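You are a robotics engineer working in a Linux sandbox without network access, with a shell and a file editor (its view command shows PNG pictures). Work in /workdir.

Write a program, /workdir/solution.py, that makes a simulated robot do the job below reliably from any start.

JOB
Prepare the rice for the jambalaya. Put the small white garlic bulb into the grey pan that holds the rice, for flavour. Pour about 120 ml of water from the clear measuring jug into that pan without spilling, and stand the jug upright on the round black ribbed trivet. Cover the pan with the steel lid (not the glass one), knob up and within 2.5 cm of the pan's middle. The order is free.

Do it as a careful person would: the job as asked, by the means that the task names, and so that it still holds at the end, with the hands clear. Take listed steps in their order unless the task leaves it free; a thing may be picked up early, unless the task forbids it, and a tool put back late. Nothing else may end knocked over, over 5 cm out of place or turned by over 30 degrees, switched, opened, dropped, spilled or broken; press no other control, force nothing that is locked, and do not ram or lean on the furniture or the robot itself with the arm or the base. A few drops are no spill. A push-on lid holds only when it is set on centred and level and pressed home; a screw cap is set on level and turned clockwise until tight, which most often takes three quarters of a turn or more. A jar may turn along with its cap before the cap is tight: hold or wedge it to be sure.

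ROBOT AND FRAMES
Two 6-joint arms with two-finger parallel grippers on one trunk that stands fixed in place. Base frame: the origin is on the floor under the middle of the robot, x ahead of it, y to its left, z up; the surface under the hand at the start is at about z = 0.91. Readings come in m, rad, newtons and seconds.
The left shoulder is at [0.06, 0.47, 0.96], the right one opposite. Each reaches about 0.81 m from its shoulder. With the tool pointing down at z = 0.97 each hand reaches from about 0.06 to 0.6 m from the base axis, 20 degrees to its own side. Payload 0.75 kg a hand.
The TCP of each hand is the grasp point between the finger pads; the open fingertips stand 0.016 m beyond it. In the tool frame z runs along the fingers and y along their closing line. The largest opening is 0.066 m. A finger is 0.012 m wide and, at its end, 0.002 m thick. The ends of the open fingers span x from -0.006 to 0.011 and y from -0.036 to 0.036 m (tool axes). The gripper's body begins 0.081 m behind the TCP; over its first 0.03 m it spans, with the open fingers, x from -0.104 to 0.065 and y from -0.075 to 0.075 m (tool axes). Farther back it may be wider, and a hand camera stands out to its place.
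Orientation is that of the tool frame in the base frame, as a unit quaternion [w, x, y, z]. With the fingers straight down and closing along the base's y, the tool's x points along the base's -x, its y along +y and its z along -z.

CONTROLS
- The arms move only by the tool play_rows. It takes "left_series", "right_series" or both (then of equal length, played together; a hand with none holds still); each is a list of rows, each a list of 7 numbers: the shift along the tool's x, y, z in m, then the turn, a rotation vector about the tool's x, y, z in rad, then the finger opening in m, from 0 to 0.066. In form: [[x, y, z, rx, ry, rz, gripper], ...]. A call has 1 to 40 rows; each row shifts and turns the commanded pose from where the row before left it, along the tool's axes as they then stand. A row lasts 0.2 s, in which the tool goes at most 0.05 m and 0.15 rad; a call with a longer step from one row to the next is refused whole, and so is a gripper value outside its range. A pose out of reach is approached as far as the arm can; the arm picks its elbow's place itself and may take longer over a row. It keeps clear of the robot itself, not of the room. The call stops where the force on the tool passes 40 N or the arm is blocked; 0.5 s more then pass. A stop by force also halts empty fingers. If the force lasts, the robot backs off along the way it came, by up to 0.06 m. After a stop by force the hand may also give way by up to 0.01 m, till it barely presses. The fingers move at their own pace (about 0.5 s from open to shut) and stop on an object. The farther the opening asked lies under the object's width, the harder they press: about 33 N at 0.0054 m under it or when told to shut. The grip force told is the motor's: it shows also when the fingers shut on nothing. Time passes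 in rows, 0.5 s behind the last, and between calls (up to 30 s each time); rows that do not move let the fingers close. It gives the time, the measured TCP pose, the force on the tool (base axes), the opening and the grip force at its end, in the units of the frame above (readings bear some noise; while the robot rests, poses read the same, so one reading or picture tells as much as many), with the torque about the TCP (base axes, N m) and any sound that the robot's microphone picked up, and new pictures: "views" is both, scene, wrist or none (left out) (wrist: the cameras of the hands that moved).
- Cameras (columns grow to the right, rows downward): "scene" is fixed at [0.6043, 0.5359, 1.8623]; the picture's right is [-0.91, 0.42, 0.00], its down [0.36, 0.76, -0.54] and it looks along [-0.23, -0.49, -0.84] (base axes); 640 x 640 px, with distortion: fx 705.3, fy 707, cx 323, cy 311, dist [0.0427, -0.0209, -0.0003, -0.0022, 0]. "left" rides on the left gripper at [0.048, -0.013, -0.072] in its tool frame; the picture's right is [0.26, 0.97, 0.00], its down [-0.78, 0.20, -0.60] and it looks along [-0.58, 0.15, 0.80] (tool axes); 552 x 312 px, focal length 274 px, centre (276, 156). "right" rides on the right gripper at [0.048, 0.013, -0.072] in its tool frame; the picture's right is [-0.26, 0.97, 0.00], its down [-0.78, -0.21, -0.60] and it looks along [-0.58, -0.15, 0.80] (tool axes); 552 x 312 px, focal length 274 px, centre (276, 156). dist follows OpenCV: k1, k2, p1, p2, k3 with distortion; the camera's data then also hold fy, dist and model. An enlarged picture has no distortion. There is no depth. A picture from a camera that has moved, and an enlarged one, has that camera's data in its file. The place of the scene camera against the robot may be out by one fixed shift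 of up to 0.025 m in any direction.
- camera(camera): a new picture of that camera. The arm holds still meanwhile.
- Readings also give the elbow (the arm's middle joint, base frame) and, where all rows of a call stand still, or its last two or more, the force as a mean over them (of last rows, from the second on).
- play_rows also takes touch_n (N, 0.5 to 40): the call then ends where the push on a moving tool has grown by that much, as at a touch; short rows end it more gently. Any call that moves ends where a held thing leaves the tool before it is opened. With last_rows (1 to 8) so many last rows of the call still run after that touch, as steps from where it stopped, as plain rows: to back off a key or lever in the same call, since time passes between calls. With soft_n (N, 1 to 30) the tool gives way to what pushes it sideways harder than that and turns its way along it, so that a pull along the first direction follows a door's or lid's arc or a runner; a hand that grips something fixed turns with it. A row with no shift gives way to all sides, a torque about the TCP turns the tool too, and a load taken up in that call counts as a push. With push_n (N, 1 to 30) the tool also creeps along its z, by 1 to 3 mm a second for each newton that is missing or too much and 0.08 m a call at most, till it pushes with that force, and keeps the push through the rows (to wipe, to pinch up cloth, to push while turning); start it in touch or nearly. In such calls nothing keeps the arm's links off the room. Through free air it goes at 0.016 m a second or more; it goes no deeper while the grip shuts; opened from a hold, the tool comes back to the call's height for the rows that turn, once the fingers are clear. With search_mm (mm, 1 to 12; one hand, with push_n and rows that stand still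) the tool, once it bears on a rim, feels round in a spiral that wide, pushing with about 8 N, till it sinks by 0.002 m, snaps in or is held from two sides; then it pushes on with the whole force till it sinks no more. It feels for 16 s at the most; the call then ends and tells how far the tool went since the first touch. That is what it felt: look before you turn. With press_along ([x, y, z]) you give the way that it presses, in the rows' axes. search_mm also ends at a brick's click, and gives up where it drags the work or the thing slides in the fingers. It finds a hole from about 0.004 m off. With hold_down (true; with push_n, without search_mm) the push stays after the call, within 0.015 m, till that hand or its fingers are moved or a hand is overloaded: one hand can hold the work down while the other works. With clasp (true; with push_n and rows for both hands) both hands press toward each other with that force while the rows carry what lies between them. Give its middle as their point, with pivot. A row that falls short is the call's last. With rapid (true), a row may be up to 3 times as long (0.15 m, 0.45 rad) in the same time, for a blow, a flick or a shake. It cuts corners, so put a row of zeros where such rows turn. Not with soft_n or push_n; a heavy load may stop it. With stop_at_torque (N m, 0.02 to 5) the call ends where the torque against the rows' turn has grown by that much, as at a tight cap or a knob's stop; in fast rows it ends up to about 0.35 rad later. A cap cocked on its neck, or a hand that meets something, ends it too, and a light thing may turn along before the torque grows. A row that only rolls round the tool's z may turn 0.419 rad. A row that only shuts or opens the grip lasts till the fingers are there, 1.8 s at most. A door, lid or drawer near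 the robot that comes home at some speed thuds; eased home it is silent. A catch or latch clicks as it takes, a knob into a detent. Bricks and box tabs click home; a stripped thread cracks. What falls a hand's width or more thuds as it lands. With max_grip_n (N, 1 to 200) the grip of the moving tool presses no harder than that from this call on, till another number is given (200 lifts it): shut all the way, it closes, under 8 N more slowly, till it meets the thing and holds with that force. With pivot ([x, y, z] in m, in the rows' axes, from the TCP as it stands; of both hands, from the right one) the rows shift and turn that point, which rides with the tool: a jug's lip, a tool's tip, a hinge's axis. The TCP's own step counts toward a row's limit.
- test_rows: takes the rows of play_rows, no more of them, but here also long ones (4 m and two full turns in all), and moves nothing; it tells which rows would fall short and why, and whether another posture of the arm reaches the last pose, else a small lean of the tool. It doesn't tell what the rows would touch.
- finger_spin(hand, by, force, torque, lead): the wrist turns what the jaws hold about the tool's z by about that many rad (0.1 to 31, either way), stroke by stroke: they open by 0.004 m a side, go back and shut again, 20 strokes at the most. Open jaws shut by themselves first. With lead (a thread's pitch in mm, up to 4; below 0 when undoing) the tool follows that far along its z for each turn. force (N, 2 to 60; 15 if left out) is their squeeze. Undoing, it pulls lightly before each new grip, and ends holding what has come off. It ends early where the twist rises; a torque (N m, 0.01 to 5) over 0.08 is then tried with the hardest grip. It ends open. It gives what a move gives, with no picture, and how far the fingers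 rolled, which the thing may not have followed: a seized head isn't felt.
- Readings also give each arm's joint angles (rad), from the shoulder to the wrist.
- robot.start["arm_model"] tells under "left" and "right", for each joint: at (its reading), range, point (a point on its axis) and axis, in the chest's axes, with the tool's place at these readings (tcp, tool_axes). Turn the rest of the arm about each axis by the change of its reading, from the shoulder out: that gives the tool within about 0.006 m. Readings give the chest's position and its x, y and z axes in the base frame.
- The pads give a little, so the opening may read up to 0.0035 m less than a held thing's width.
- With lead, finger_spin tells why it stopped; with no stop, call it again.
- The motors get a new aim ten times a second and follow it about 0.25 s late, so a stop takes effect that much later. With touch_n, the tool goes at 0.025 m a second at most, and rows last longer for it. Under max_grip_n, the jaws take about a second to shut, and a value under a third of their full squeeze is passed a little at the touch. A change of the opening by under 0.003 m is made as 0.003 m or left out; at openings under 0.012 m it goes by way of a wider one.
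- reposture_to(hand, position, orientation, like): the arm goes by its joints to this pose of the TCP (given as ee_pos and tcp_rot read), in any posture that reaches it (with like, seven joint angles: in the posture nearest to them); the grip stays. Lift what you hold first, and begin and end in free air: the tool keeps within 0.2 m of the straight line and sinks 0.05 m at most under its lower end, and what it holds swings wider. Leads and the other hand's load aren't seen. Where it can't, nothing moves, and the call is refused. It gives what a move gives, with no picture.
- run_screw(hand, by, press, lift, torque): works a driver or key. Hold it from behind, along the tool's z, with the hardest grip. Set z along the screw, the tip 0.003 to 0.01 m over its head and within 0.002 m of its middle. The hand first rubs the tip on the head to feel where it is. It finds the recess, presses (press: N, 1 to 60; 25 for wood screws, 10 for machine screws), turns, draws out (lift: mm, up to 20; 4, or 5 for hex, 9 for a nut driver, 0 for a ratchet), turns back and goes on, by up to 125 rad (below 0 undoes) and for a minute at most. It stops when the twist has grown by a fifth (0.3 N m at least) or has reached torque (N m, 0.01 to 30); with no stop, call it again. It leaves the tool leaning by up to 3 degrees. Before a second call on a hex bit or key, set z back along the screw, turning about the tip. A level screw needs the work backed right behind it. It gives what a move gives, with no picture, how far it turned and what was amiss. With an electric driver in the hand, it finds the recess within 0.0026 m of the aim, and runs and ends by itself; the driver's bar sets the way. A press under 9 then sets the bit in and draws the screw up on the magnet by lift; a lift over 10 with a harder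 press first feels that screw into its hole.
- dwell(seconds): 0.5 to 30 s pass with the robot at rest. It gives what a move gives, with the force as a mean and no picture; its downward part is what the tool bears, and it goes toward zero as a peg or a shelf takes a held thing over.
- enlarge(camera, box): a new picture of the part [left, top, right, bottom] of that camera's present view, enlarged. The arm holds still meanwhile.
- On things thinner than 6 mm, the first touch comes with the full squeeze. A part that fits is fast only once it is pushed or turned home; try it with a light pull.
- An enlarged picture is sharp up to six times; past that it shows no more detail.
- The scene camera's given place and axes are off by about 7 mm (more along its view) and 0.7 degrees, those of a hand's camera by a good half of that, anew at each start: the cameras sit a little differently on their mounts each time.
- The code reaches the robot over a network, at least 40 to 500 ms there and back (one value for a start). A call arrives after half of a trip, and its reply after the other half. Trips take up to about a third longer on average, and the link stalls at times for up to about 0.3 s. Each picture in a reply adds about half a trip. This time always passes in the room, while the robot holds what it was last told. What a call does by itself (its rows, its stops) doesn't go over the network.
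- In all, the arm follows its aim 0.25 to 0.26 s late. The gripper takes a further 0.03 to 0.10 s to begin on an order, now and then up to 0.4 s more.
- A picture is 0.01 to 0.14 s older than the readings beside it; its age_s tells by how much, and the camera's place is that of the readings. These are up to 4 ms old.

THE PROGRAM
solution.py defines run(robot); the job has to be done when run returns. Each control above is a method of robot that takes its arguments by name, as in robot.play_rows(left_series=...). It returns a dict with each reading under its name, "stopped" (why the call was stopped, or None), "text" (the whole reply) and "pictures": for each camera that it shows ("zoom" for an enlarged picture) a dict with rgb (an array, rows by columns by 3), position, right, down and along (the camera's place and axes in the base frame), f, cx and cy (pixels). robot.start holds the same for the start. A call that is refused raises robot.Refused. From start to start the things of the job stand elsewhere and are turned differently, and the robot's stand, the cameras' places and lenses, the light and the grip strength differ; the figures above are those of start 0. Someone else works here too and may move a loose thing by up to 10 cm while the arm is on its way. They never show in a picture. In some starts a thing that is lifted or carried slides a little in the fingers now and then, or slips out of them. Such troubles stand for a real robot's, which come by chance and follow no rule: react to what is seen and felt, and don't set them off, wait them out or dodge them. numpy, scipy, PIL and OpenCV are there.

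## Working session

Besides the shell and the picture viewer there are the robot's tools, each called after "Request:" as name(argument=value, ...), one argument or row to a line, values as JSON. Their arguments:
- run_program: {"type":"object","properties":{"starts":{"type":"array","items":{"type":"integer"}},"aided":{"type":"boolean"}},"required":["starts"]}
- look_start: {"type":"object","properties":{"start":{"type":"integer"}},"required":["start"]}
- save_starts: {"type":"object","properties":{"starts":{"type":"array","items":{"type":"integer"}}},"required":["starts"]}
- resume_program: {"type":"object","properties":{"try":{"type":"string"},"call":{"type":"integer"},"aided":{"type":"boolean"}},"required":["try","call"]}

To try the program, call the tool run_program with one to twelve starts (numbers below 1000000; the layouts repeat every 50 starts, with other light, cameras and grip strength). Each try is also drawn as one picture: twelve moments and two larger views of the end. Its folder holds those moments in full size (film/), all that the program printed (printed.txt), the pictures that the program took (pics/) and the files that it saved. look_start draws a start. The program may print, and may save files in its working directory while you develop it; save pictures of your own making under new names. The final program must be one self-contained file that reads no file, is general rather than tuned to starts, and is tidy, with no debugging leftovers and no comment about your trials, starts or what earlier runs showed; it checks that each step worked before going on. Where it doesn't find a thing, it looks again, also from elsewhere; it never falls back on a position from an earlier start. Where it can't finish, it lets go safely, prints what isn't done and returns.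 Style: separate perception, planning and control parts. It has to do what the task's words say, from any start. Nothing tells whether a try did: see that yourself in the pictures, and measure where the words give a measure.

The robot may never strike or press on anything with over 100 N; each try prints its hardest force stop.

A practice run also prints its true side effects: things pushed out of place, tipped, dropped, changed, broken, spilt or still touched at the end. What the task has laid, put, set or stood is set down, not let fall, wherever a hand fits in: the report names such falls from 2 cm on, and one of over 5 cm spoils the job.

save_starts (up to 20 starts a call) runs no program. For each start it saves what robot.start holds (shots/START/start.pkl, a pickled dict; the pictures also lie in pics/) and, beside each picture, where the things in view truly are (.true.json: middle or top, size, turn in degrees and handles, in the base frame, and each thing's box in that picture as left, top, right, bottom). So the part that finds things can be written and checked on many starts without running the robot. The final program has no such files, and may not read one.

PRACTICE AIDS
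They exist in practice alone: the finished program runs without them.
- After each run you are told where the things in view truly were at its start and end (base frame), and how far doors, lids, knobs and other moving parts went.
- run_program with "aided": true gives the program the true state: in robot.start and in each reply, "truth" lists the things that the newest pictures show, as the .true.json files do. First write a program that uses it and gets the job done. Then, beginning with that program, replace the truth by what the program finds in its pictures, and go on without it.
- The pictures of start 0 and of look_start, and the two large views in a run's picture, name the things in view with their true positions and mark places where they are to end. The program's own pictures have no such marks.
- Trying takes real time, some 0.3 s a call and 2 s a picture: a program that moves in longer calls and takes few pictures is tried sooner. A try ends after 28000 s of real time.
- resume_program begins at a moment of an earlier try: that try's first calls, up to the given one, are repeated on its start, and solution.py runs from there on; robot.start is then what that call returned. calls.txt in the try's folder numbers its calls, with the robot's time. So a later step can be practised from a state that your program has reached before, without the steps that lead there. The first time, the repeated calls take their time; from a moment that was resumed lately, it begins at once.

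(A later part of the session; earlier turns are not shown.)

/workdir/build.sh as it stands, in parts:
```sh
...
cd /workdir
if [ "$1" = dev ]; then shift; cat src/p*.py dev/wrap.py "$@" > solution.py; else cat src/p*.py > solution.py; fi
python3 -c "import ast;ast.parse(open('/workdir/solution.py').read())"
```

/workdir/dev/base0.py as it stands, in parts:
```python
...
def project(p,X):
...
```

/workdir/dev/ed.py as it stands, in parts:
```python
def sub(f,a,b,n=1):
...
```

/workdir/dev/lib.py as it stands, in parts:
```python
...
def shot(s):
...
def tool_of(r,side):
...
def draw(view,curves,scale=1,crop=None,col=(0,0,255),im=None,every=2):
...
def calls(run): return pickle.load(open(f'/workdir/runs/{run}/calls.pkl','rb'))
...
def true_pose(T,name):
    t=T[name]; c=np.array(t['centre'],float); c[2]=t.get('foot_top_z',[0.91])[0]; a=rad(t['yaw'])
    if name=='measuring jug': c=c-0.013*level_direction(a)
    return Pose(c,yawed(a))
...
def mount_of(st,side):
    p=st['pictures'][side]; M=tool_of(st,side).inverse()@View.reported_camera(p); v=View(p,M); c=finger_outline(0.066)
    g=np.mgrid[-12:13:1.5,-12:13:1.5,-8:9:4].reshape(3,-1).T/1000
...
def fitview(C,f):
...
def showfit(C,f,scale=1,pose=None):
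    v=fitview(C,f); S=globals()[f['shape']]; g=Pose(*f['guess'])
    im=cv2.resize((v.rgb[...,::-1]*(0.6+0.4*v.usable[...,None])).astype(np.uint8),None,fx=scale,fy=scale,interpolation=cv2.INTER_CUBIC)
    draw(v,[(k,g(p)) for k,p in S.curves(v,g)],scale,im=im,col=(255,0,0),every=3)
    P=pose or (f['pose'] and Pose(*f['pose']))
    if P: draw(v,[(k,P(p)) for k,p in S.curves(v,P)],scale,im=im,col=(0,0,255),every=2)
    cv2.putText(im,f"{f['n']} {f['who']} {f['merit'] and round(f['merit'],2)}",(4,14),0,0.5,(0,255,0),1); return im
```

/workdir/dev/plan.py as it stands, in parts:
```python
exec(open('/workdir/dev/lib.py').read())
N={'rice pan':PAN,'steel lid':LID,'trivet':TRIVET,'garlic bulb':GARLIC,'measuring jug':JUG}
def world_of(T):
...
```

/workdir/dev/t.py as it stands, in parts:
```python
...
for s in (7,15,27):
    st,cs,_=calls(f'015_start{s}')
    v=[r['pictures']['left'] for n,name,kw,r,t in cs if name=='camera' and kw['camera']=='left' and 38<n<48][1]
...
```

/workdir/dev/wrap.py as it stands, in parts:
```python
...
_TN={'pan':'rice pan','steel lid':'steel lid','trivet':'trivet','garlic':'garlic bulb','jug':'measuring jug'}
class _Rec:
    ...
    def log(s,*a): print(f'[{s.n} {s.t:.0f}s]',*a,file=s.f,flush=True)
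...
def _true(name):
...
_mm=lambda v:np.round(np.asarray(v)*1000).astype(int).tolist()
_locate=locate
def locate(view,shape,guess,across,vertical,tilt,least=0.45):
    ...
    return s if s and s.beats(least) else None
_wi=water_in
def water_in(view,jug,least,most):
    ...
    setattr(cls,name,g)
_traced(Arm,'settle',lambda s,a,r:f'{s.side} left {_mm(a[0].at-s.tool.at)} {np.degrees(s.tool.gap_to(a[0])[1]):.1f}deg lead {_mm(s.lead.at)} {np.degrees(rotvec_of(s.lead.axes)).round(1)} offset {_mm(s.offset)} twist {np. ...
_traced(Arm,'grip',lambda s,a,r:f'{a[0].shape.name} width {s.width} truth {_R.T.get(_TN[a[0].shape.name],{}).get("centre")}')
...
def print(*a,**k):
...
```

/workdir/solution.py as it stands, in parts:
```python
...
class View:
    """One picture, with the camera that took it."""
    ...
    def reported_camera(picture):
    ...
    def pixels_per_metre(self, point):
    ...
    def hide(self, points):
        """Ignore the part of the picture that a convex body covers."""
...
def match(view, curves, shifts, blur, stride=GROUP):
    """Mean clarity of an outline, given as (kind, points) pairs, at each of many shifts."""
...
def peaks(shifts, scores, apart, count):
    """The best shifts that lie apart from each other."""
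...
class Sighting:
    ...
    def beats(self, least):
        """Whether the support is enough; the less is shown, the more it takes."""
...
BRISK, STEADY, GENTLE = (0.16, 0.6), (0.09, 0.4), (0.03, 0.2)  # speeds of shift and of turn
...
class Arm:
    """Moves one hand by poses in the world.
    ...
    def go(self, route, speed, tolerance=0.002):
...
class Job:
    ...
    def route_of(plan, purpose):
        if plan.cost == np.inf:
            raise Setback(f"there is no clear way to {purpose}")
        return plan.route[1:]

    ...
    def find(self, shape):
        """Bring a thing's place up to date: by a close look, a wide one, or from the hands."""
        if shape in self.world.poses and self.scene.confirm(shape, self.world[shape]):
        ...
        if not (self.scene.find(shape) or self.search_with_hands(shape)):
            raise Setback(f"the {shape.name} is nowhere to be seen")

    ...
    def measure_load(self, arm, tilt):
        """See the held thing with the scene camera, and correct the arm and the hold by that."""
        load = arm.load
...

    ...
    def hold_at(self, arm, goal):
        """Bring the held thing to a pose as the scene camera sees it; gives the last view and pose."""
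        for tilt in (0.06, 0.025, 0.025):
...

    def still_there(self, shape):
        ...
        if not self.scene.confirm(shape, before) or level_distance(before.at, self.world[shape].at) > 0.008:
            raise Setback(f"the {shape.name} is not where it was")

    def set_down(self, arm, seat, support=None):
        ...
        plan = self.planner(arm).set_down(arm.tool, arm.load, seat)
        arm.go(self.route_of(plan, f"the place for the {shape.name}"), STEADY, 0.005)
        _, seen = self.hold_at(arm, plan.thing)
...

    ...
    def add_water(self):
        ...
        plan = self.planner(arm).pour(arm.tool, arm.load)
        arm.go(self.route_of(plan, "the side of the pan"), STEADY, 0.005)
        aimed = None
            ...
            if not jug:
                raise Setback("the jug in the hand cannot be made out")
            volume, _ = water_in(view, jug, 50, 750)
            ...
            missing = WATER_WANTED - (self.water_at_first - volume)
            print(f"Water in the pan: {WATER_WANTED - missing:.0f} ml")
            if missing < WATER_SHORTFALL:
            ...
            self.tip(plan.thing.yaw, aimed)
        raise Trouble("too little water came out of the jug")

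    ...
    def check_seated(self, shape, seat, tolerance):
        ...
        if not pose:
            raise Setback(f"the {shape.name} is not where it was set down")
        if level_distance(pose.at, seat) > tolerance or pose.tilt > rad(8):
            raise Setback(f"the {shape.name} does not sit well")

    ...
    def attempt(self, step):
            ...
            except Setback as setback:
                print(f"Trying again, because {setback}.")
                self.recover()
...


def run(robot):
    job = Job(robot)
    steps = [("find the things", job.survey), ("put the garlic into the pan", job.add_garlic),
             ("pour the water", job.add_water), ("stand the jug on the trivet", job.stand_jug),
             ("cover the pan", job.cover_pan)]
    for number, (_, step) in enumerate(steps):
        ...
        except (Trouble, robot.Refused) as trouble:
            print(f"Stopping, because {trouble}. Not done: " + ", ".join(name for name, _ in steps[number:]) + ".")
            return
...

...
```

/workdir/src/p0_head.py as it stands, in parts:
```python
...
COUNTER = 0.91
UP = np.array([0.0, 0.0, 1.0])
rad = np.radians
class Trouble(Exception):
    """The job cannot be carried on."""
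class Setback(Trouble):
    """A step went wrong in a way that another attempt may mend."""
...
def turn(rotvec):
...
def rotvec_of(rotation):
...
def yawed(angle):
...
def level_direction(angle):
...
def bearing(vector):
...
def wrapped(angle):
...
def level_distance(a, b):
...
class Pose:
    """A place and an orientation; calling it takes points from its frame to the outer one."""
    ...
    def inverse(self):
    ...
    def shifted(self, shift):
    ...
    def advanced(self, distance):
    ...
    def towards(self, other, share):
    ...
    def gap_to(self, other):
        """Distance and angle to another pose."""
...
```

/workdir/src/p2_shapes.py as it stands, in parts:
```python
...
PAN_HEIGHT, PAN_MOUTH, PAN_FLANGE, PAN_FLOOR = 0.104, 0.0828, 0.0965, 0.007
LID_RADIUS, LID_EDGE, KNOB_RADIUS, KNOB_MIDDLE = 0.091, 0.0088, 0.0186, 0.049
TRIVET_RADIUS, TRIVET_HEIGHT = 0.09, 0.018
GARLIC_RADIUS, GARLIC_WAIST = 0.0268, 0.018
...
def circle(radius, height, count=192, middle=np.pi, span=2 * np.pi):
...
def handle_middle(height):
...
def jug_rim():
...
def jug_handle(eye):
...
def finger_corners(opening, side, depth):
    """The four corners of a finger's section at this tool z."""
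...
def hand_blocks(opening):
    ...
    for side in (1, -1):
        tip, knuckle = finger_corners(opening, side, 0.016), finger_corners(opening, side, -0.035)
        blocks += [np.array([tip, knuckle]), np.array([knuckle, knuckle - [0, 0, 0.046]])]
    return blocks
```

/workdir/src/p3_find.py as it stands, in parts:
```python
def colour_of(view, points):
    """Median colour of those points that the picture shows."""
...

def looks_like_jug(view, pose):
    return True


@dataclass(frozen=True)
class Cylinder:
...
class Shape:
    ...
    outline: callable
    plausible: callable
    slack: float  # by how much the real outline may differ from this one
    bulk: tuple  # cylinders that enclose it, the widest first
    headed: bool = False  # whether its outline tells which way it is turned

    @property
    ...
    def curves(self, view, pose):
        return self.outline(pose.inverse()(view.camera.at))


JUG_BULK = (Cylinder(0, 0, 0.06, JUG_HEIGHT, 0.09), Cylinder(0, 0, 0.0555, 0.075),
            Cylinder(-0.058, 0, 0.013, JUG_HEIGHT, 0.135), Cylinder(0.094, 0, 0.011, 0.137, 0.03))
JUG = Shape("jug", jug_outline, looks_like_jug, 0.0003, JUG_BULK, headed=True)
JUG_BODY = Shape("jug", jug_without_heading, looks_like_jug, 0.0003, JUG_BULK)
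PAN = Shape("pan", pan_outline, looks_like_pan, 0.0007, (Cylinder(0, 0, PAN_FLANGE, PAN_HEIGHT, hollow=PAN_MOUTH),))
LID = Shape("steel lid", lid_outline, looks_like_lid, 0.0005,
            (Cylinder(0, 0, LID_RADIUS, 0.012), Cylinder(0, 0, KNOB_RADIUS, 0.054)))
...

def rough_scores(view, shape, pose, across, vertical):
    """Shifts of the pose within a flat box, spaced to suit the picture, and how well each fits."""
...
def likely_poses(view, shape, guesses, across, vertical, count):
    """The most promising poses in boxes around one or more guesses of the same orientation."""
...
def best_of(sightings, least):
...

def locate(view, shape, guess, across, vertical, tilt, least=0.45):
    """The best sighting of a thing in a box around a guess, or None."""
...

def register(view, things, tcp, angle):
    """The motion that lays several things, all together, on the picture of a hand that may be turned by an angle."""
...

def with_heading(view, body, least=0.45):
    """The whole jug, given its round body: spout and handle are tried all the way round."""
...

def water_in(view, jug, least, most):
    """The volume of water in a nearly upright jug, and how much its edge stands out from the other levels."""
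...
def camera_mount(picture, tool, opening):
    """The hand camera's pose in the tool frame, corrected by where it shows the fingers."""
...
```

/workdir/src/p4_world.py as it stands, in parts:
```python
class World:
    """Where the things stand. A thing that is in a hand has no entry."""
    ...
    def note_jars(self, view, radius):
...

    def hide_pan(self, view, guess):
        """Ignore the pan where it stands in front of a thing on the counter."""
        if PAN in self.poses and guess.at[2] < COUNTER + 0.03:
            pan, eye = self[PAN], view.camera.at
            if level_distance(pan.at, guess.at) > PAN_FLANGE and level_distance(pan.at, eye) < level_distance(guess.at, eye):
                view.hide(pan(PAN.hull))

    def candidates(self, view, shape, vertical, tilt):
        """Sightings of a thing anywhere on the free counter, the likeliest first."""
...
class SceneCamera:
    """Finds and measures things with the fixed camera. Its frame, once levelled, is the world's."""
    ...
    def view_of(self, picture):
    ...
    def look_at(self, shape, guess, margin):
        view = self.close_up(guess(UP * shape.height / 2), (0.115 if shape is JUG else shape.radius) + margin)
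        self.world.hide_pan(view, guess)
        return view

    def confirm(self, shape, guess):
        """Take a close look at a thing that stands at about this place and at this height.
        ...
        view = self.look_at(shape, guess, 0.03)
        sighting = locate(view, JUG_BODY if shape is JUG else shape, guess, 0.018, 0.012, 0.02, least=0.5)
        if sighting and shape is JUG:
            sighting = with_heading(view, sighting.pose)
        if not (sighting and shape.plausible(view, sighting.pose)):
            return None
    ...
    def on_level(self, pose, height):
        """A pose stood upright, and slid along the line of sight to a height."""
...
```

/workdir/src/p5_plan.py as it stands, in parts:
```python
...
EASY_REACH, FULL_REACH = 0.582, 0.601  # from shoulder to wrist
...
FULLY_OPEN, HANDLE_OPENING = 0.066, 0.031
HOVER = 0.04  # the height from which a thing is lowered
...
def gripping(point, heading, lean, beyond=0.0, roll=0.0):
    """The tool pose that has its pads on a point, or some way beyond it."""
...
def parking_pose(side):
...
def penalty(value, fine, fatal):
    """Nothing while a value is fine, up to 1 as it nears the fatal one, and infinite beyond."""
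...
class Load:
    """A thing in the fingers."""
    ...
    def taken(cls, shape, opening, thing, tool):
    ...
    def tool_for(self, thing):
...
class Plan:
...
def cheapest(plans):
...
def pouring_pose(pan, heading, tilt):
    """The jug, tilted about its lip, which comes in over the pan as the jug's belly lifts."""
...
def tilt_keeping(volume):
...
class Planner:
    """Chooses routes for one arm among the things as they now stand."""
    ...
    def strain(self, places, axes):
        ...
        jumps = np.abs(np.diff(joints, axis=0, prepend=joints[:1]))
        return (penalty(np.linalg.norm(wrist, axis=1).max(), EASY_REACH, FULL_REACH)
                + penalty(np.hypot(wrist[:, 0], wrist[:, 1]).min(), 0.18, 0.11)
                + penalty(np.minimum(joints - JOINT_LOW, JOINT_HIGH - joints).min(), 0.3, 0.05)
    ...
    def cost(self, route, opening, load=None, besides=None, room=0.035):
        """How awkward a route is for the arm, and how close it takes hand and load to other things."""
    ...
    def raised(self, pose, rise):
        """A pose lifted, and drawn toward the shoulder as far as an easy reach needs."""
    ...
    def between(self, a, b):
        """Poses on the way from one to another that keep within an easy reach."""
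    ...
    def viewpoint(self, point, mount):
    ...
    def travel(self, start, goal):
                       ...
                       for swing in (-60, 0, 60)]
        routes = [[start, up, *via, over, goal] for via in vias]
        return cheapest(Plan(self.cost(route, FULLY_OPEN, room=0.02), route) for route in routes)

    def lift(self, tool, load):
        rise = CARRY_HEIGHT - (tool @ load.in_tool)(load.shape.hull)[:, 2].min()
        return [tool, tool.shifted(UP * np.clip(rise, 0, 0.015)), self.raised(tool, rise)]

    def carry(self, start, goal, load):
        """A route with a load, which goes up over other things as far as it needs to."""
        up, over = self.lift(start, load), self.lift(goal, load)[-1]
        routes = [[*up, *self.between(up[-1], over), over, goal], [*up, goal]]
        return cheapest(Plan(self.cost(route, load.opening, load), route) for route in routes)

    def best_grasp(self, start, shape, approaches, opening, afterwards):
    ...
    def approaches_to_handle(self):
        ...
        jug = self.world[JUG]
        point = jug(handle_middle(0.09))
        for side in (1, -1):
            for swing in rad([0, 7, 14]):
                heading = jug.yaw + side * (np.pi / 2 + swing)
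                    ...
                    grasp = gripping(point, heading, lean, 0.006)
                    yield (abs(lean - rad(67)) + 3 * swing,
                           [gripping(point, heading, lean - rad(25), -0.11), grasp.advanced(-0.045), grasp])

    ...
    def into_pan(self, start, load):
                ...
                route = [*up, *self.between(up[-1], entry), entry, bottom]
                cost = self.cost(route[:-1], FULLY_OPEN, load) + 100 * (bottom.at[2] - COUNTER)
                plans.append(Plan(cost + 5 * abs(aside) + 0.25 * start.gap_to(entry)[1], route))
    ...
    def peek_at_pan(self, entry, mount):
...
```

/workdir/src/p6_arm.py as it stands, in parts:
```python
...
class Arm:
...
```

View /workdir/pics/a.png

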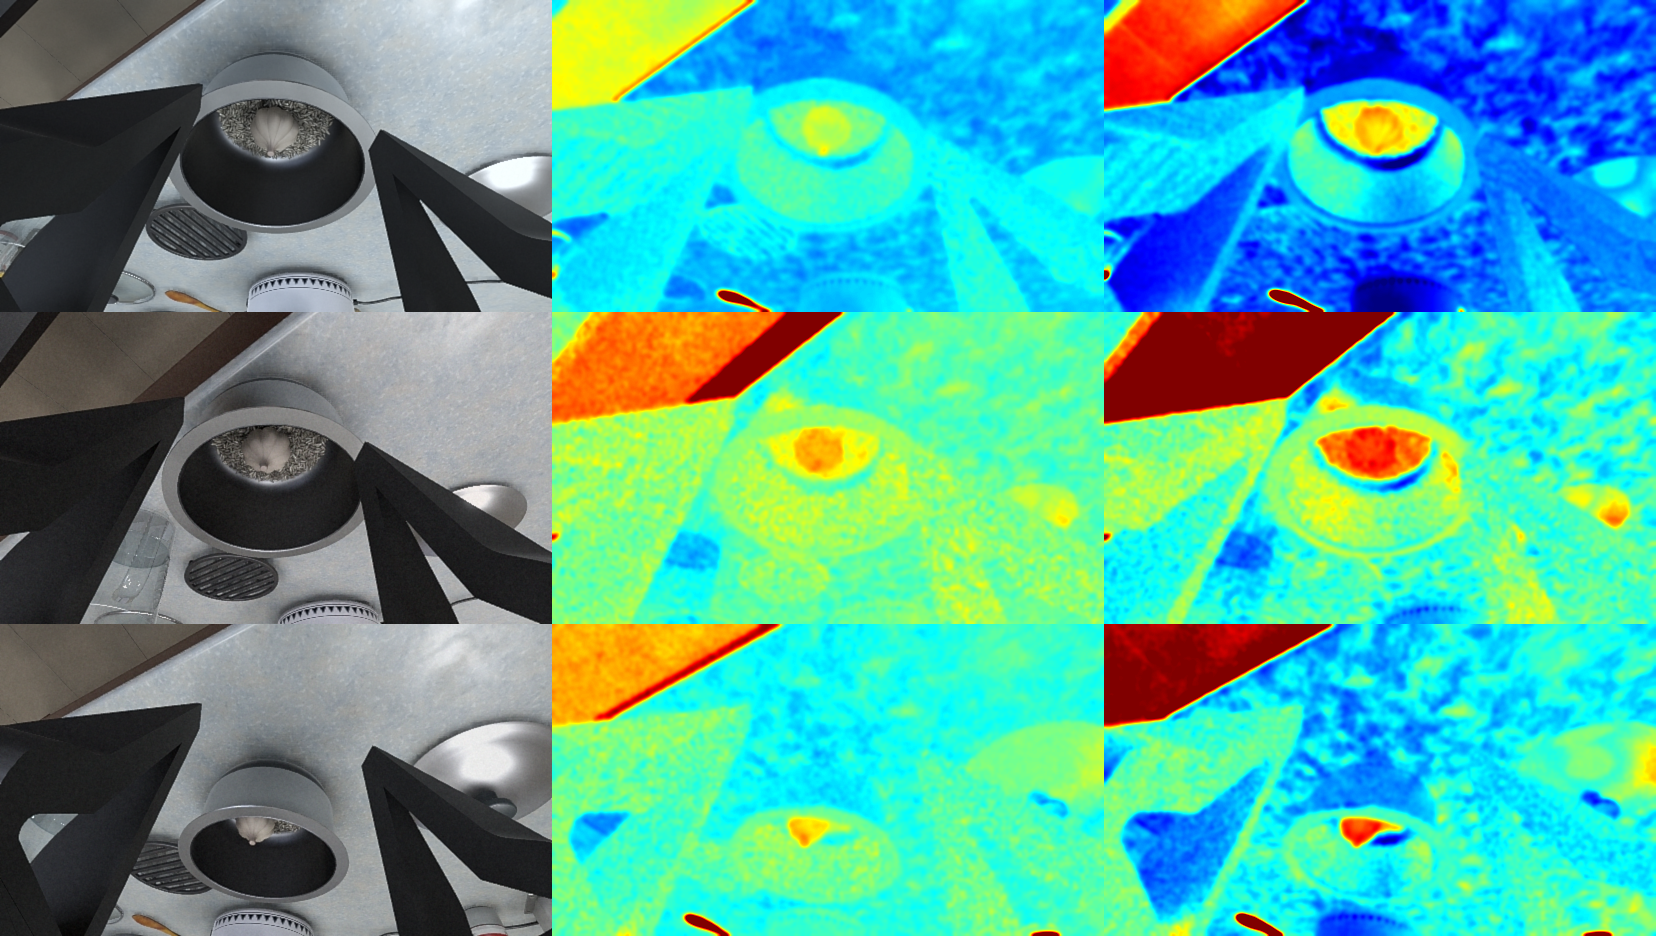

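```bash
cd /workdir; cat > /tmp/e.py <<'EOF'
exec(open('/workdir/dev/ed.py').read())
f='src/p3_find.py'
sub(f,'''def looks_like_jug(view, pose):
    return True


''','''def garlic_shows_in(view, pan):
    """Whether a smooth, light patch that is redder than the grey rim lies within the pan's mouth."""
    rim = colour_of(view, pan(circle(0.09, PAN_HEIGHT)))
    if rim is None:
        return False
    mouth = np.zeros((view.height, view.width), np.uint8)
    cv2.fillConvexPoly(mouth, view.project(pan(circle(0.078, PAN_HEIGHT, 48))).round().astype(np.int32), 1)
    red, green, _ = np.moveaxis(cv2.GaussianBlur(view.rgb, (0, 0), 2) / rim, 2, 0)
    light = view.layers["light"]
    grain = cv2.GaussianBlur(np.abs(light - cv2.GaussianBlur(light, (0, 0), 2)), (0, 0), 2)
    patch = (mouth > 0) & (red > 1.04 * green) & (green > 0.5) & (grain < 0.06)
    return np.sqrt(patch.sum()) / view.pixels_per_metre(pan.at) > 0.014


''')
sub(f,'''    plausible: callable
    slack: float  # by how much the real outline may differ from this one
    bulk: tuple  # cylinders that enclose it, the widest first
    headed: bool = False  # whether its outline tells which way it is turned
''','''    slack: float  # by how much the real outline may differ from this one
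    bulk: tuple  # cylinders that enclose it, the widest first
    colour_test: callable = None
''')
sub(f,'''        return self.outline(pose.inverse()(view.camera.at))
''','''        return self.outline(pose.inverse()(view.camera.at))

    def plausible(self, view, pose):
        return self.colour_test is None or self.colour_test(view, pose)
''')
s=open('/workdir/'+f).read()
a=s.index('JUG = Shape('); b=s.index('def rough_scores')
s=s[:a]+'''JUG = Shape("jug", jug_outline, 0.0003, JUG_BULK)
JUG_BODY = Shape("jug", jug_without_heading, 0.0003, JUG_BULK)
PAN = Shape("pan", pan_outline, 0.0007, (Cylinder(0, 0, PAN_FLANGE, PAN_HEIGHT, hollow=PAN_MOUTH),), looks_like_pan)
LID = Shape("steel lid", lid_outline, 0.0005,
            (Cylinder(0, 0, LID_RADIUS, 0.012), Cylinder(0, 0, KNOB_RADIUS, 0.054)), looks_like_lid)
TRIVET = Shape("trivet", trivet_outline, 0.0008, (Cylinder(0, 0, TRIVET_RADIUS, TRIVET_HEIGHT),), looks_like_trivet)
GARLIC = Shape("garlic", garlic_outline, 0.0013,
               (Cylinder(0, 0, GARLIC_RADIUS, 0.03, 0.008), Cylinder(0, 0, 0.014, 0.051)), looks_like_garlic)


'''+s[b:]
a=s.index('def locate('); b=s.index('def register(')
s=s[:a]+'''def locate(view, shape, guess, across, vertical, tilt, least=0.45, swing=np.pi):
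    """The best sighting of a thing in a box around a guess, or None; swing is how far a jug may be turned."""
    if shape is JUG:
        body = locate(view, JUG_BODY, guess, across, vertical, tilt, least)
        return body and with_heading(view, body.pose, swing, least)
    leans = [np.zeros(3)]
    if tilt > 0.04:
        leans += [tilt * level_direction(angle) for angle in rad(np.arange(0, 360, 60))]
    guesses = [guess.turned(turn(lean), guess(UP * shape.height / 2)) for lean in leans]
    shift = np.minimum([across, across, vertical], 0.02) / 2
    sightings = [refine(view, shape, pose, min(tilt, 0.04), shift=shift)
                 for each in guesses for pose in likely_poses(view, shape, [each], across, vertical, 2)]
    return best_of(sightings, least)


def with_heading(view, body, swing=np.pi, least=0.45):
    """The whole jug, given its round body: spout and handle are tried at every heading within a swing."""
    poses = [body @ Pose(np.zeros(3), yawed(angle)) for angle in np.arange(-swing, swing, rad(2))]
    scores = []
    for pose in poses:
        curves = [("glint", jug_rim()[92:132])] + jug_handle(pose.inverse()(view.camera.at))
        scores.append(match(view, curves, 1.5, pose.at[None], pose.axes, stride=2)[0])
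    headings = peaks(np.array([pose.axes[:, 0] for pose in poses]), np.array(scores) + 1e-6, 0.15, 4)
    turned = [body @ Pose(np.zeros(3), yawed(bearing(body.axes.T @ heading))) for heading in headings]
    return best_of([refine(view, JUG, pose, 0.01, 0.04, [0.002] * 3) for pose in turned], least)


'''+s[b:]
a=s.rindex('def with_heading('); b=s.index('def water_in(')
s=s[:a]+s[b:]
open('/workdir/'+f,'w').write(s)

f='src/p4_world.py'
sub(f,'''    def hide_pan(self, view, guess):
        """Ignore the pan where it stands in front of a thing on the counter."""
        if PAN in self.poses and guess.at[2] < COUNTER + 0.03:
            pan, eye = self[PAN], view.camera.at
            if level_distance(pan.at, guess.at) > PAN_FLANGE and level_distance(pan.at, eye) < level_distance(guess.at, eye):
                view.hide(pan(PAN.hull))
''','''    def hide_others(self, view, shape, guess):
        """Ignore the pan where it stands in front of a thing on the counter, and the lid where it covers the pan."""
        if PAN in self.poses and guess.at[2] < COUNTER + 0.03 and level_distance(self[PAN].at, guess.at) > PAN_FLANGE:
            if shape is not PAN and level_distance(self[PAN].at, view.camera.at) < level_distance(guess.at, view.camera.at):
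                view.hide(self[PAN](PAN.hull))
        if shape is PAN and LID in self.poses and self[LID].at[2] > COUNTER + PAN_HEIGHT / 2:
            view.hide(self[LID](LID.hull))
''')
sub(f,'''        self.world.hide_pan(view, guess)
        return view
''','''        self.world.hide_others(view, shape, guess)
        for arm in self.arms:
            if arm.load and arm.load.shape not in (shape, JUG):
                view.hide(arm.held(arm.load.shape.hull))
        return view

    def drift(self, shape):
        """How far a thing has moved from its known place: infinite if it is gone, and 0 if it is out of sight."""
        known = self.world[shape]
        view = self.look_at(shape, known, 0.03)
        sighting = refine(view, shape, known, 0.005, 0.02 if shape is JUG else 1e-4, [0.004] * 3)
        if sighting.shown < 0.2:
            return 0.0
        if not sighting.beats(0.35):
            return np.inf
        return level_distance(self.on_level(sighting.pose, known.at[2]).at, known.at)
''')
sub(f,'''        sighting = locate(view, JUG_BODY if shape is JUG else shape, guess, 0.018, 0.012, 0.02, least=0.5)
        if sighting and shape is JUG:
            sighting = with_heading(view, sighting.pose)
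''','''        sighting = locate(view, shape, guess, 0.018, 0.012, 0.02, least=0.5)
''')

f='src/p5_plan.py'
sub(f,'''        return (penalty(np.linalg.norm(wrist, axis=1).max(), EASY_REACH, FULL_REACH)
''','''        span = np.linalg.norm(wrist, axis=1).max()
        return (penalty(span, EASY_REACH, FULL_REACH) + 0.3 * penalty(span, 0.52, FULL_REACH)
''')
sub(f,'''        routes = [[start, up, *via, over, goal] for via in vias]
        return cheapest(Plan(self.cost(route, FULLY_OPEN, room=0.02), route) for route in routes)
''','''        routes = [[start, up, *via, over, goal] for via in vias]
        return cheapest(Plan(self.cost(route[1:], FULLY_OPEN, room=0.02), route) for route in routes)
''')
sub(f,'''        return [tool, tool.shifted(UP * np.clip(rise, 0, 0.015)), self.raised(tool, rise)]
''','''        return [tool, tool.shifted(UP * np.clip(rise, 0, 0.015)), self.raised(tool, rise)]
''')
sub(f,'''        """A route with a load, which goes up over other things as far as it needs to."""
        up, over = self.lift(start, load), self.lift(goal, load)[-1]
        routes = [[*up, *self.between(up[-1], over), over, goal], [*up, goal]]
        return cheapest(Plan(self.cost(route, load.opening, load), route) for route in routes)
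''','''        """A route with a load, which first goes up over the other things."""
        *rising, up = self.lift(start, load)
        over = self.lift(goal, load)[-1]
        routes = [[up, *self.between(up, over), over, goal], [up, goal]]
        return cheapest(Plan(self.cost(route, load.opening, load), rising + route) for route in routes)
''')
sub(f,"cost = self.cost(route[:-1], FULLY_OPEN, load) + 100","cost = self.cost(route[2:-1], FULLY_OPEN, load) + 100")
sub(f,'''        point = jug(handle_middle(0.09))
        for side in (1, -1):
            for swing in rad([0, 7, 14]):''','''        point = jug(handle_middle(0.096))
        for side in (1, -1):
            for swing in rad([6, 11, 16]):''')
sub(f,'''                    yield (abs(lean - rad(67)) + 3 * swing,
                           [gripping(point, heading, lean - rad(25), -0.11), grasp.advanced(-0.045), grasp])''','''                    yield (abs(lean - rad(67)) + 3 * abs(swing - rad(11)),
                           [gripping(point, heading, lean - rad(28), -0.125), grasp.advanced(-0.045), grasp])''')
f='src/p2_shapes.py'
sub(f,'''        tip, knuckle = finger_corners(opening, side, 0.016), finger_corners(opening, side, -0.035)
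        blocks += [np.array([tip, knuckle]), np.array([knuckle, knuckle - [0, 0, 0.046]])]''','''        tip, knuckle = finger_corners(opening, side, 0.016), finger_corners(opening, side, -0.035)
        root = knuckle + [[0, 0, -0.046], [0, 0, -0.046], [-0.004, 0, -0.046], [-0.004, 0, -0.046]]
        blocks += [np.array([tip, knuckle]), np.array([knuckle, root])]''')
EOF
python3 /tmp/e.py
cat > src/p7_job.py <<'EOF'


# ======================================================================================
# The job
# ======================================================================================

WATER_WANTED, WATER_SHORTFALL, TRIAL_POUR = 120, 9, 65
ATTEMPTS = 5
WRIST_GIVE, ARM_GIVE = rad(6), 0.011  # by about this much the full jug leans the hand over and pulls it down
GRIPS = {GARLIC: (Planner.garlic_grasp, FULLY_OPEN, 0.03), LID: (Planner.lid_grasp, FULLY_OPEN, 0.015),
         JUG: (Planner.jug_grasp, HANDLE_OPENING, 0.003)}  # the plan, the opening and the least width of a hold


class Job:
    def __init__(self, robot):
        self.robot, self.world = robot, World()
        self.left, self.right = self.arms = Arm(robot, "left"), Arm(robot, "right")
        self.scene = SceneCamera(robot, self.world, self.arms)
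        self.world_shift = np.zeros(3)  # of the world against the robot's own frame, as far as it is known
        self.taken_from, self.waiting_pose = {}, {}
        self.garlic_taken = False
        self.water_at_first, self.water_now = None, None

    def planner(self, arm):
        return Planner(arm.side, arm.offset, arm.twist, self.world, self.scene.eye)

    @staticmethod
    def route_of(plan, purpose):
        if plan.cost == np.inf:
            raise Setback(f"there is no clear way to {purpose}")
        return plan.route[1:]

    # ---- looking

    def travel(self, arm, goal):
        arm.move(self.planner(arm).travel(arm.tool, goal).route[1:], BRISK)

    def stand_by(self, arm):
        """Take an empty hand to the side, and a full one back over the place of its load."""
        goal = self.waiting_pose[arm.side] if arm.load else parking_pose(arm.side)
        if arm.tool.gap_to(goal)[0] < 0.07:
            return
        if arm.load:
            arm.move(self.planner(arm).carry(arm.tool, goal, arm.load).route[1:], STEADY)
        else:
            self.travel(arm, goal)

    def look_down_at(self, arm, point):
        self.travel(arm, self.planner(arm).viewpoint(point, arm.mount))

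    def search_with_hands(self, shape):
        for x, y in [(0.42, 0.15), (0.42, -0.2), (0.42, 0.38), (0.42, -0.4), (0.62, 0.2), (0.62, -0.25)]:
            arm = self.left if y > 0 else self.right
            if arm.load:
                continue
            self.look_down_at(arm, np.array([x, y, COUNTER]))
            view = arm.view()
            self.stand_by(arm)
            found = self.world.candidates(view, JUG_BODY if shape is JUG else shape, 0.025, 0.04)
            sighting = found[0] if found and found[0].merit > 0.62 else None
            if sighting and shape is JUG:
                sighting = with_heading(view, sighting.pose)
            if sighting:
                self.world.poses[shape] = Pose(sighting.pose.at * [1, 1, 0] + UP * COUNTER, yawed(sighting.pose.yaw))
                self.scene.confirm(shape, self.world[shape])
                return True
        return False

    def find(self, shape):
        """Bring a thing's place up to date: by a close look, a wide one, or from the hands."""
        if shape in self.world.poses and self.scene.confirm(shape, self.world[shape]):
            return
        for arm in self.arms:
            self.stand_by(arm)
        if not (self.scene.find(shape) or self.search_with_hands(shape)):
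            raise Setback(f"the {shape.name} is nowhere to be seen")

    def still_there(self, shape):
        if self.scene.drift(shape) > 0.008:
            raise Setback(f"the {shape.name} is not where it was")

    def calibrate(self, arm, angle):
        """See all standing things from the hand, and take any difference for an error of the arm."""
        sighting = register(arm.view(), self.world.poses, arm.tool.at, angle)
        if sighting and level_distance(sighting.pose(arm.tool.at), arm.tool.at) < 0.035:
            arm.correct_to(sighting.pose.inverse() @ arm.tool)

    def home_in(self, arm, shape, across):
        """See one thing from the hand, and take the difference for an offset of the arm."""
        known, view = self.world[shape], arm.view()
        self.world.hide_others(view, shape, known)
        sighting = locate(view, shape, known, across, min(across, 0.025), 0.002, least=0.35)
        if sighting:
            arm.correct_to(arm.tool.shifted(known.at - sighting.pose.at))
        else:
            self.still_there(shape)

    def measure_load(self, arm, tilt):
        """See the held thing with the scene camera, and correct the arm and the hold by that."""
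        load = arm.load
        view = self.scene.look_at(load.shape, arm.held, 0.03)
        sighting = locate(view, load.shape, arm.held, 0.25 * tilt + 0.01, 0.25 * tilt + 0.005, tilt, swing=5 * tilt)
        if not sighting:
            return view, None
        arm.correct_to(Pose(sighting.pose(load.held_at), arm.tool.axes))
        load.axes = arm.tool.axes.T @ sighting.pose.axes
        return view, sighting.pose

    # ---- handling

    def sight_from_afar(self, arm, shape, across, angle):
        """The garlic is the first thing that a hand sees, and too round to tell how the hand is turned."""
        if shape is GARLIC:
            self.home_in(arm, shape, across)
        else:
            self.calibrate(arm, angle)

    def check_from_close(self, arm, shape, across):
        """Close up, the clear jug shows too little of itself to the hand's camera."""
        if shape is JUG:
            self.still_there(shape)
        else:
            self.home_in(arm, shape, across)

    def pick(self, arm, shape):
        choose_grasp, opening, thinnest = GRIPS[shape]
        self.find(shape)
        thing = self.world[shape]
        arm.offset, arm.twist, arm.opening = self.world_shift, np.eye(3), FULLY_OPEN
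        self.look_down_at(arm, thing(UP * shape.height / 2))
        self.sight_from_afar(arm, shape, 0.075, rad(8))
        *way, standoff, near, grasp = self.route_of(choose_grasp(self.planner(arm), arm.tool), f"the {shape.name}")
        arm.go([*way, standoff], BRISK, 0.005)
        self.sight_from_afar(arm, shape, 0.022, rad(4))
        self.check_from_close(arm, shape, 0.014)
        try:
            arm.opening = min(opening + 0.012, FULLY_OPEN)
            arm.go([near], STEADY, 0.003)
            self.check_from_close(arm, shape, 0.014)
            arm.go([near.towards(grasp, 0.42)], GENTLE, 0.003)
            arm.opening = opening
            arm.go([grasp], GENTLE, 0.003)
            self.check_from_close(arm, shape, 0.01)
            arm.settle(grasp, 0.004)
            arm.grip(Load.taken(shape, opening, thing, arm.tool), thinnest)
        except Setback:
            arm.set_fingers(opening)
            arm.move([near, standoff], STEADY)
            raise
        self.taken_from[shape] = self.world.poses.pop(shape).at
        if shape is JUG:
            arm.load.axes = arm.load.axes @ turn([0, -WRIST_GIVE, 0])
            arm.offset, arm.leads.edges = arm.offset - UP * ARM_GIVE, arm.leads.edges + JUG_SAG
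        _, free, up = self.planner(arm).lift(arm.tool, arm.load)
        self.waiting_pose[arm.side] = up
        arm.move([free.towards(up, 0.2)], GENTLE)

    def hold_at(self, arm, goal):
        """Bring the held thing to a pose as the scene camera sees it; gives the last view and pose."""
        for tilt in (0.06, 0.025):
            view, seen = self.measure_load(arm, tilt)
            distance, angle = arm.held.gap_to(goal)
            if not seen or (distance < 0.005 and angle < rad(2)):
                return view, seen
            arm.go([arm.load.tool_for(goal)], GENTLE, 0.003)
        return self.measure_load(arm, 0.025)

    def set_down(self, arm, seat, support=None):
        shape = arm.load.shape
        plan = self.planner(arm).set_down(arm.tool, arm.load, seat)
        arm.go(self.route_of(plan, f"the place for the {shape.name}"), STEADY, 0.006)
        self.hold_at(arm, plan.thing)
        hover, seated = arm.tool, plan.thing.shifted(-UP * HOVER)
        try:
            if support:
                self.still_there(support)
            arm.lower(arm.load.tool_for(seated))
            if support:
                self.still_there(support)
        except Setback:
            arm.move([hover], GENTLE)
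            raise
        arm.release()
        self.world.poses[shape] = seated
        arm.move([arm.tool.advanced(-0.06)], (0.05, 0.2))
        self.stand_by(arm)

    def check_seated(self, shape, seat, tolerance):
        pose = self.scene.confirm(shape, self.world[shape])
        if not pose:
            raise Setback(f"the {shape.name} is not where it was set down")
        if level_distance(self.world[shape].at, seat) > tolerance or pose.tilt > rad(8):
            raise Setback(f"the {shape.name} does not sit well")

    # ---- the steps

    def survey(self):
        for arm in self.arms:
            self.stand_by(arm)
        for shape in (PAN, LID, TRIVET, JUG, GARLIC):
            if shape not in self.world.poses:
                self.find(shape)
        self.world.note_jars(self.scene.view_of(self.scene.picture), 0.027)
        self.world.note_jars(self.right.view(), 0.04)

    def garlic_in_pan(self):
        """Look into the pan; the part of its floor that the rim hides counts if the counter is bare."""
        self.look_down_at(self.left, self.world[PAN](UP * PAN_HEIGHT / 2))
        self.calibrate(self.left, rad(4))
        inside = garlic_shows_in(self.left.view(), self.world[PAN])
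        self.stand_by(self.left)
        return inside or not self.scene.find(GARLIC)

    def add_garlic(self):
        arm = self.left
        if not arm.load:
            if GARLIC in self.taken_from and GARLIC not in self.world.poses and self.garlic_in_pan():
                return
            self.pick(arm, GARLIC)
        self.find(PAN)
        *way, entry, _ = self.route_of(self.planner(arm).into_pan(arm.tool, arm.load), "the pan")
        arm.go([*way, self.planner(arm).peek_at_pan(entry, arm.mount)], (0.12, 0.6), 0.012)
        self.calibrate(arm, rad(8))
        self.home_in(arm, PAN, 0.012)
        self.world_shift = arm.offset
        *way, entry, bottom = self.route_of(self.planner(arm).into_pan(arm.tool, arm.load), "the pan")
        arm.go([*way, entry], STEADY, 0.005)
        self.still_there(PAN)
        try:
            arm.go([entry.towards(bottom, 0.3)], STEADY, 0.004)
            self.still_there(PAN)
            arm.lower(bottom)
            self.still_there(PAN)
            arm.release()
        finally:
            arm.move([entry.shifted(UP * 0.015)], (0.05, 0.3))
        if not self.garlic_in_pan():
            raise Setback("the garlic is not in the pan")

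    def tip(self, heading, tilt):
        """Tip the jug over the pan, hold it till the stream has died down, and right it. Gives the tilt reached."""
        arm = self.right

        def sweep(end):
            tilts = np.linspace(arm.held.tilt, end, int(abs(end - arm.held.tilt) / rad(4)) + 2)[1:]
            return [arm.load.tool_for(pouring_pose(self.world[PAN], heading, each)) for each in tilts]

        try:
            arm.move(sweep(min(tilt_keeping(self.water_now), tilt) - rad(9)), (0.07, rad(13)))
            self.still_there(PAN)
            arm.move(sweep(tilt - rad(1.5)), (0.03, rad(4)))
            arm.move(sweep(tilt), (0.03, rad(3)), rest=12)
            return arm.held.tilt
        finally:
            if arm.load:
                arm.move(sweep(0.0), (0.07, rad(14)), rest=4)

    def add_water(self):
        """Pour in rounds; the jug's scale shows what each has given, and so how far to tip it next."""
        arm = self.right
        if not arm.load:
            self.pick(arm, JUG)
        self.find(PAN)
        plan = self.planner(arm).pour(arm.tool, arm.load)
        arm.go(self.route_of(plan, "the side of the pan"), STEADY, 0.006)
        view, jug = self.hold_at(arm, plan.thing)
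        reached, bias = None, None
        for _ in range(6):
            if not jug:
                raise Setback("the jug in the hand cannot be made out")
            volume, _ = water_in(view, jug, 50, 750)
            if self.water_at_first is None:
                self.water_at_first = volume
            if reached and self.water_now - volume > 12:
                bias = tilt_keeping(volume) - reached
            self.water_now = volume
            missing = WATER_WANTED - (self.water_at_first - volume)
            print(f"Water in the pan: {WATER_WANTED - missing:.0f} ml")
            if missing < WATER_SHORTFALL:
                return
            if bias is not None:
                tilt = tilt_keeping(volume - missing) - bias
            else:
                tilt = reached + rad(2.5) if reached else tilt_keeping(volume - min(missing, TRIAL_POUR)) - rad(1)
            reached = self.tip(plan.thing.yaw, tilt)
            view = self.scene.look_at(JUG, arm.held, 0.03)
            sighting = locate(view, JUG, arm.held, 0.016, 0.012, 0.025, swing=0.1)
            jug = sighting and sighting.pose
        raise Trouble("too little water came out of the jug")

    def stand_jug(self):
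        if not self.right.load:
            self.pick(self.right, JUG)
        self.find(TRIVET)
        self.set_down(self.right, self.world.jug_seat, TRIVET)
        self.check_seated(JUG, self.world.jug_seat, 0.035)

    def cover_pan(self):
        if not self.left.load:
            self.pick(self.left, LID)
        self.find(PAN)
        self.set_down(self.left, self.world.lid_seat, PAN)
        self.check_seated(LID, self.world.lid_seat, 0.015)

    def attempt(self, step):
        for _ in range(ATTEMPTS - 1):
            try:
                return step()
            except Setback as setback:
                print(f"Trying again, because {setback}.")
        return step()

    def wind_up(self):
        """Put back whatever is still held, and take the hands away."""
        for arm in self.arms:
            try:
                if arm.load:
                    self.set_down(arm, self.taken_from[arm.load.shape])
                self.stand_by(arm)
            except (Trouble, self.robot.Refused) as trouble:
                print(f"The {arm.side} arm stays where it is, because {trouble}.")


def run(robot):
    job = Job(robot)
    steps = [("find the things", job.survey), ("put the garlic into the pan", job.add_garlic),
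             ("pour the water", job.add_water), ("stand the jug on the trivet", job.stand_jug),
             ("cover the pan", job.cover_pan)]
    for number, (_, step) in enumerate(steps):
        try:
            job.attempt(step)
        except (Trouble, robot.Refused) as trouble:
            print(f"Stopping, because {trouble}. Not done: " + ", ".join(name for name, _ in steps[number:]) + ".")
            job.wind_up()
            return
    print("Done.")
EOF
cat > /tmp/e.py <<'EOF'
exec(open('/workdir/dev/ed.py').read())
f='dev/wrap.py'
s=open('/workdir/'+f).read()
a=s.index('_locate=locate'); b=s.index('_wi=water_in')
s=s[:a]+'''def _note(view,shape,guess,s,least,who,t0,args=None):
    _R.fits.append(dict(n=_R.n,who=who,shape=[k for k in('JUG','JUG_BODY','PAN','LID','TRIVET','GARLIC') if globals()[k] is shape][0],cam=(view.camera.at,view.camera.axes),usable=view.usable>0,guess=(guess.at,guess.axes),args=args,pose=s and (s.pose.at,s.pose.axes),merit=s and s.merit,truth=_R.T.get(_TN[shape.name])))
    if s is None: _R.log(who,shape.name,'NONE'); return None
    tr=_true(shape.name); h=UP*shape.height/2
    _R.log(who,shape.name,f'sup {s.support:.2f}/{s.shown:.2f}{"" if s.beats(least) else " REJECTED"} shift',_mm(s.pose(h)-guess(h)),'turn',np.degrees(rotvec_of(s.pose.axes@guess.axes.T)).round(1),f'tilt {np.degrees(s.pose.tilt):.1f}',(f'true {_mm(s.pose.at-tr[0].at)} t{tr[1]}'+(f' y{np.degrees(wrapped(s.pose.yaw-tr[0].yaw)):.0f}' if shape is JUG else '')) if tr and who!='home_in' else '')
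_locate=locate
def locate(view,shape,guess,across,vertical,tilt,least=0.45,swing=np.pi):
    who=traceback.extract_stack(limit=2)[0].name
    if who=='locate': return _locate(view,shape,guess,across,vertical,tilt,least)
    t0=time.time(); s=_locate(view,shape,guess,across,vertical,tilt,least,swing)
    _note(view,shape,guess,s or _locate(view,shape,guess,across,vertical,tilt,-1.0,swing),least if s else 2,who,t0,(across,vertical,tilt,least,swing))
    return s
_refine=refine
def refine(view,shape,pose,*a,**k):
    s=_refine(view,shape,pose,*a,**k)
    if traceback.extract_stack(limit=2)[0].name=='drift': _note(view,shape,pose,s,0.35,'drift',0)
    return s
_register=register
def register(view,things,tcp,angle):
    s=_register(view,things,tcp,angle)
    _R.fits.append(dict(n=_R.n,who='register',shape=None,cam=(view.camera.at,view.camera.axes),usable=view.usable>0,things={k:(things[globals()[k]].at,things[globals()[k]].axes) for k in('JUG','PAN','LID','TRIVET','GARLIC') if globals()[k] in things},tcp=tcp,angle=angle,pose=s and (s.pose.at,s.pose.axes),merit=s and s.merit))
    _R.log('register',s and f'sup {s.support:.2f}/{s.shown:.2f} tcp {_mm(s.pose.inverse()(tcp)-tcp)} turn {np.degrees(rotvec_of(s.pose.axes.T)).round(1)}')
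    return s
_gs=garlic_shows_in
def garlic_shows_in(view,pan):
    r=_gs(view,pan); _R.log('garlic shows',r); return r
'''+s[b:]
s=s.replace('''lead {_mm(s.lead.at)} {np.degrees(rotvec_of(s.lead.axes)).round(1)} offset''','''q2 {_mm(s.leads.edges[:,1])} offset''')
open('/workdir/'+f,'w').write(s)
f='dev/lib.py'
sub(f,'''    v=fitview(C,f); S=globals()''','''    v=fitview(C,f)
    if f['who']=='register':
        im=cv2.resize((v.rgb[...,::-1]*(0.6+0.4*v.usable[...,None])).astype(np.uint8),None,fx=scale,fy=scale,interpolation=cv2.INTER_CUBIC)
        cs=[(k,Pose(*P)(q)) for sh,P in f['things'].items() for k,q in globals()[sh].curves(v,Pose(*P))]
        draw(v,cs,scale,im=im,col=(255,0,0),every=4); P=pose or (f['pose'] and Pose(*f['pose']))
        if P: draw(v,[(k,P(q)) for k,q in cs],scale,im=im)
        cv2.putText(im,f"{f['n']} reg {f['merit'] and round(f['merit'],2)}",(4,14),0,0.5,(0,255,0),1); return im
    S=globals()''')
EOF
python3 /tmp/e.py; ./build.sh dev dev/nopour.py; python3 dev/plan.py glj 0 6; python3 - <<'EOF'
exec(open('/workdir/dev/lib.py').read())
for s in (7,15,27):
    st,cs,_=calls(f'015_start{s}'); _,T=shot(s)
    M=camera_mount(st['pictures']['left'],tool_of(st,'left'),0.066); RM=tool_of(st,'left').inverse()@View.reported_camera(st['pictures']['left'])
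    p=[r['pictures']['left'] for n,name,kw,r,t in cs if name=='camera' and kw['camera']=='left' and 38<n<48][1]
    tool=View.reported_camera(p)@RM.inverse(); v=View(p,tool@M)
    th={PAN:true_pose(T,'rice pan'),LID:true_pose(T,'steel lid'),TRIVET:true_pose(T,'trivet'),JUG:true_pose(T,'measuring jug')}
    r=register(v,th,tool.at,rad(8)); v.camera=r.pose.inverse()@v.camera
    print(s,r.support,garlic_shows_in(v,th[PAN]))
EOF
```

```text
0: G 0.3 h-33 l10 in 6.1 h-245 l33 fall 21 off 5 L 0.8 h-42 l56 J yaw -111 2.5 h-15 l57 pour -60 0.7 hid 0.21 triv -48 0.1 7.6s
1: G 0.3 h-32 l10 in 3.8 h-48 l16 fall -1 off 19 L 0.6 h-23 l43 J yaw -178 1.2 h81 l63 pour 156 0.8 hid 0.47 triv 96 0.1 9.5s
2: G 0.3 h-42 l10 in 3.8 h-44 l23 fall -0 off 27 L 0.7 h-43 l50 J yaw 177 1.6 h81 l83 pour 180 0.4 hid 0.26 triv 144 0.1 9.1s
3: G 0.3 h-53 l10 in 3.4 h-51 l0 fall -1 off 3 L 0.9 h-40 l62 J yaw 98 0.9 h-3 l63 pour 168 0.4 hid 0.25 triv 96 0.1 9.6s
4: G 0.3 h-39 l10 in 3.6 h-58 l9 fall -1 off 3 L 0.5 h-19 l43 J yaw -90 1.5 h11 l57 pour -84 0.3 hid 0.20 triv -108 0.1 4.7s
5: G 0.3 h-39 l10 in 3.7 h-52 l12 fall -1 off 11 L 0.6 h-26 l43 J yaw -143 0.7 h-244 l69 pour -168 0.4 hid 0.17 triv 156 0.1 8.7s
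7 0.5159175443739509 True
15 0.654402201332047 True
27 0.5481002065377741 True
```

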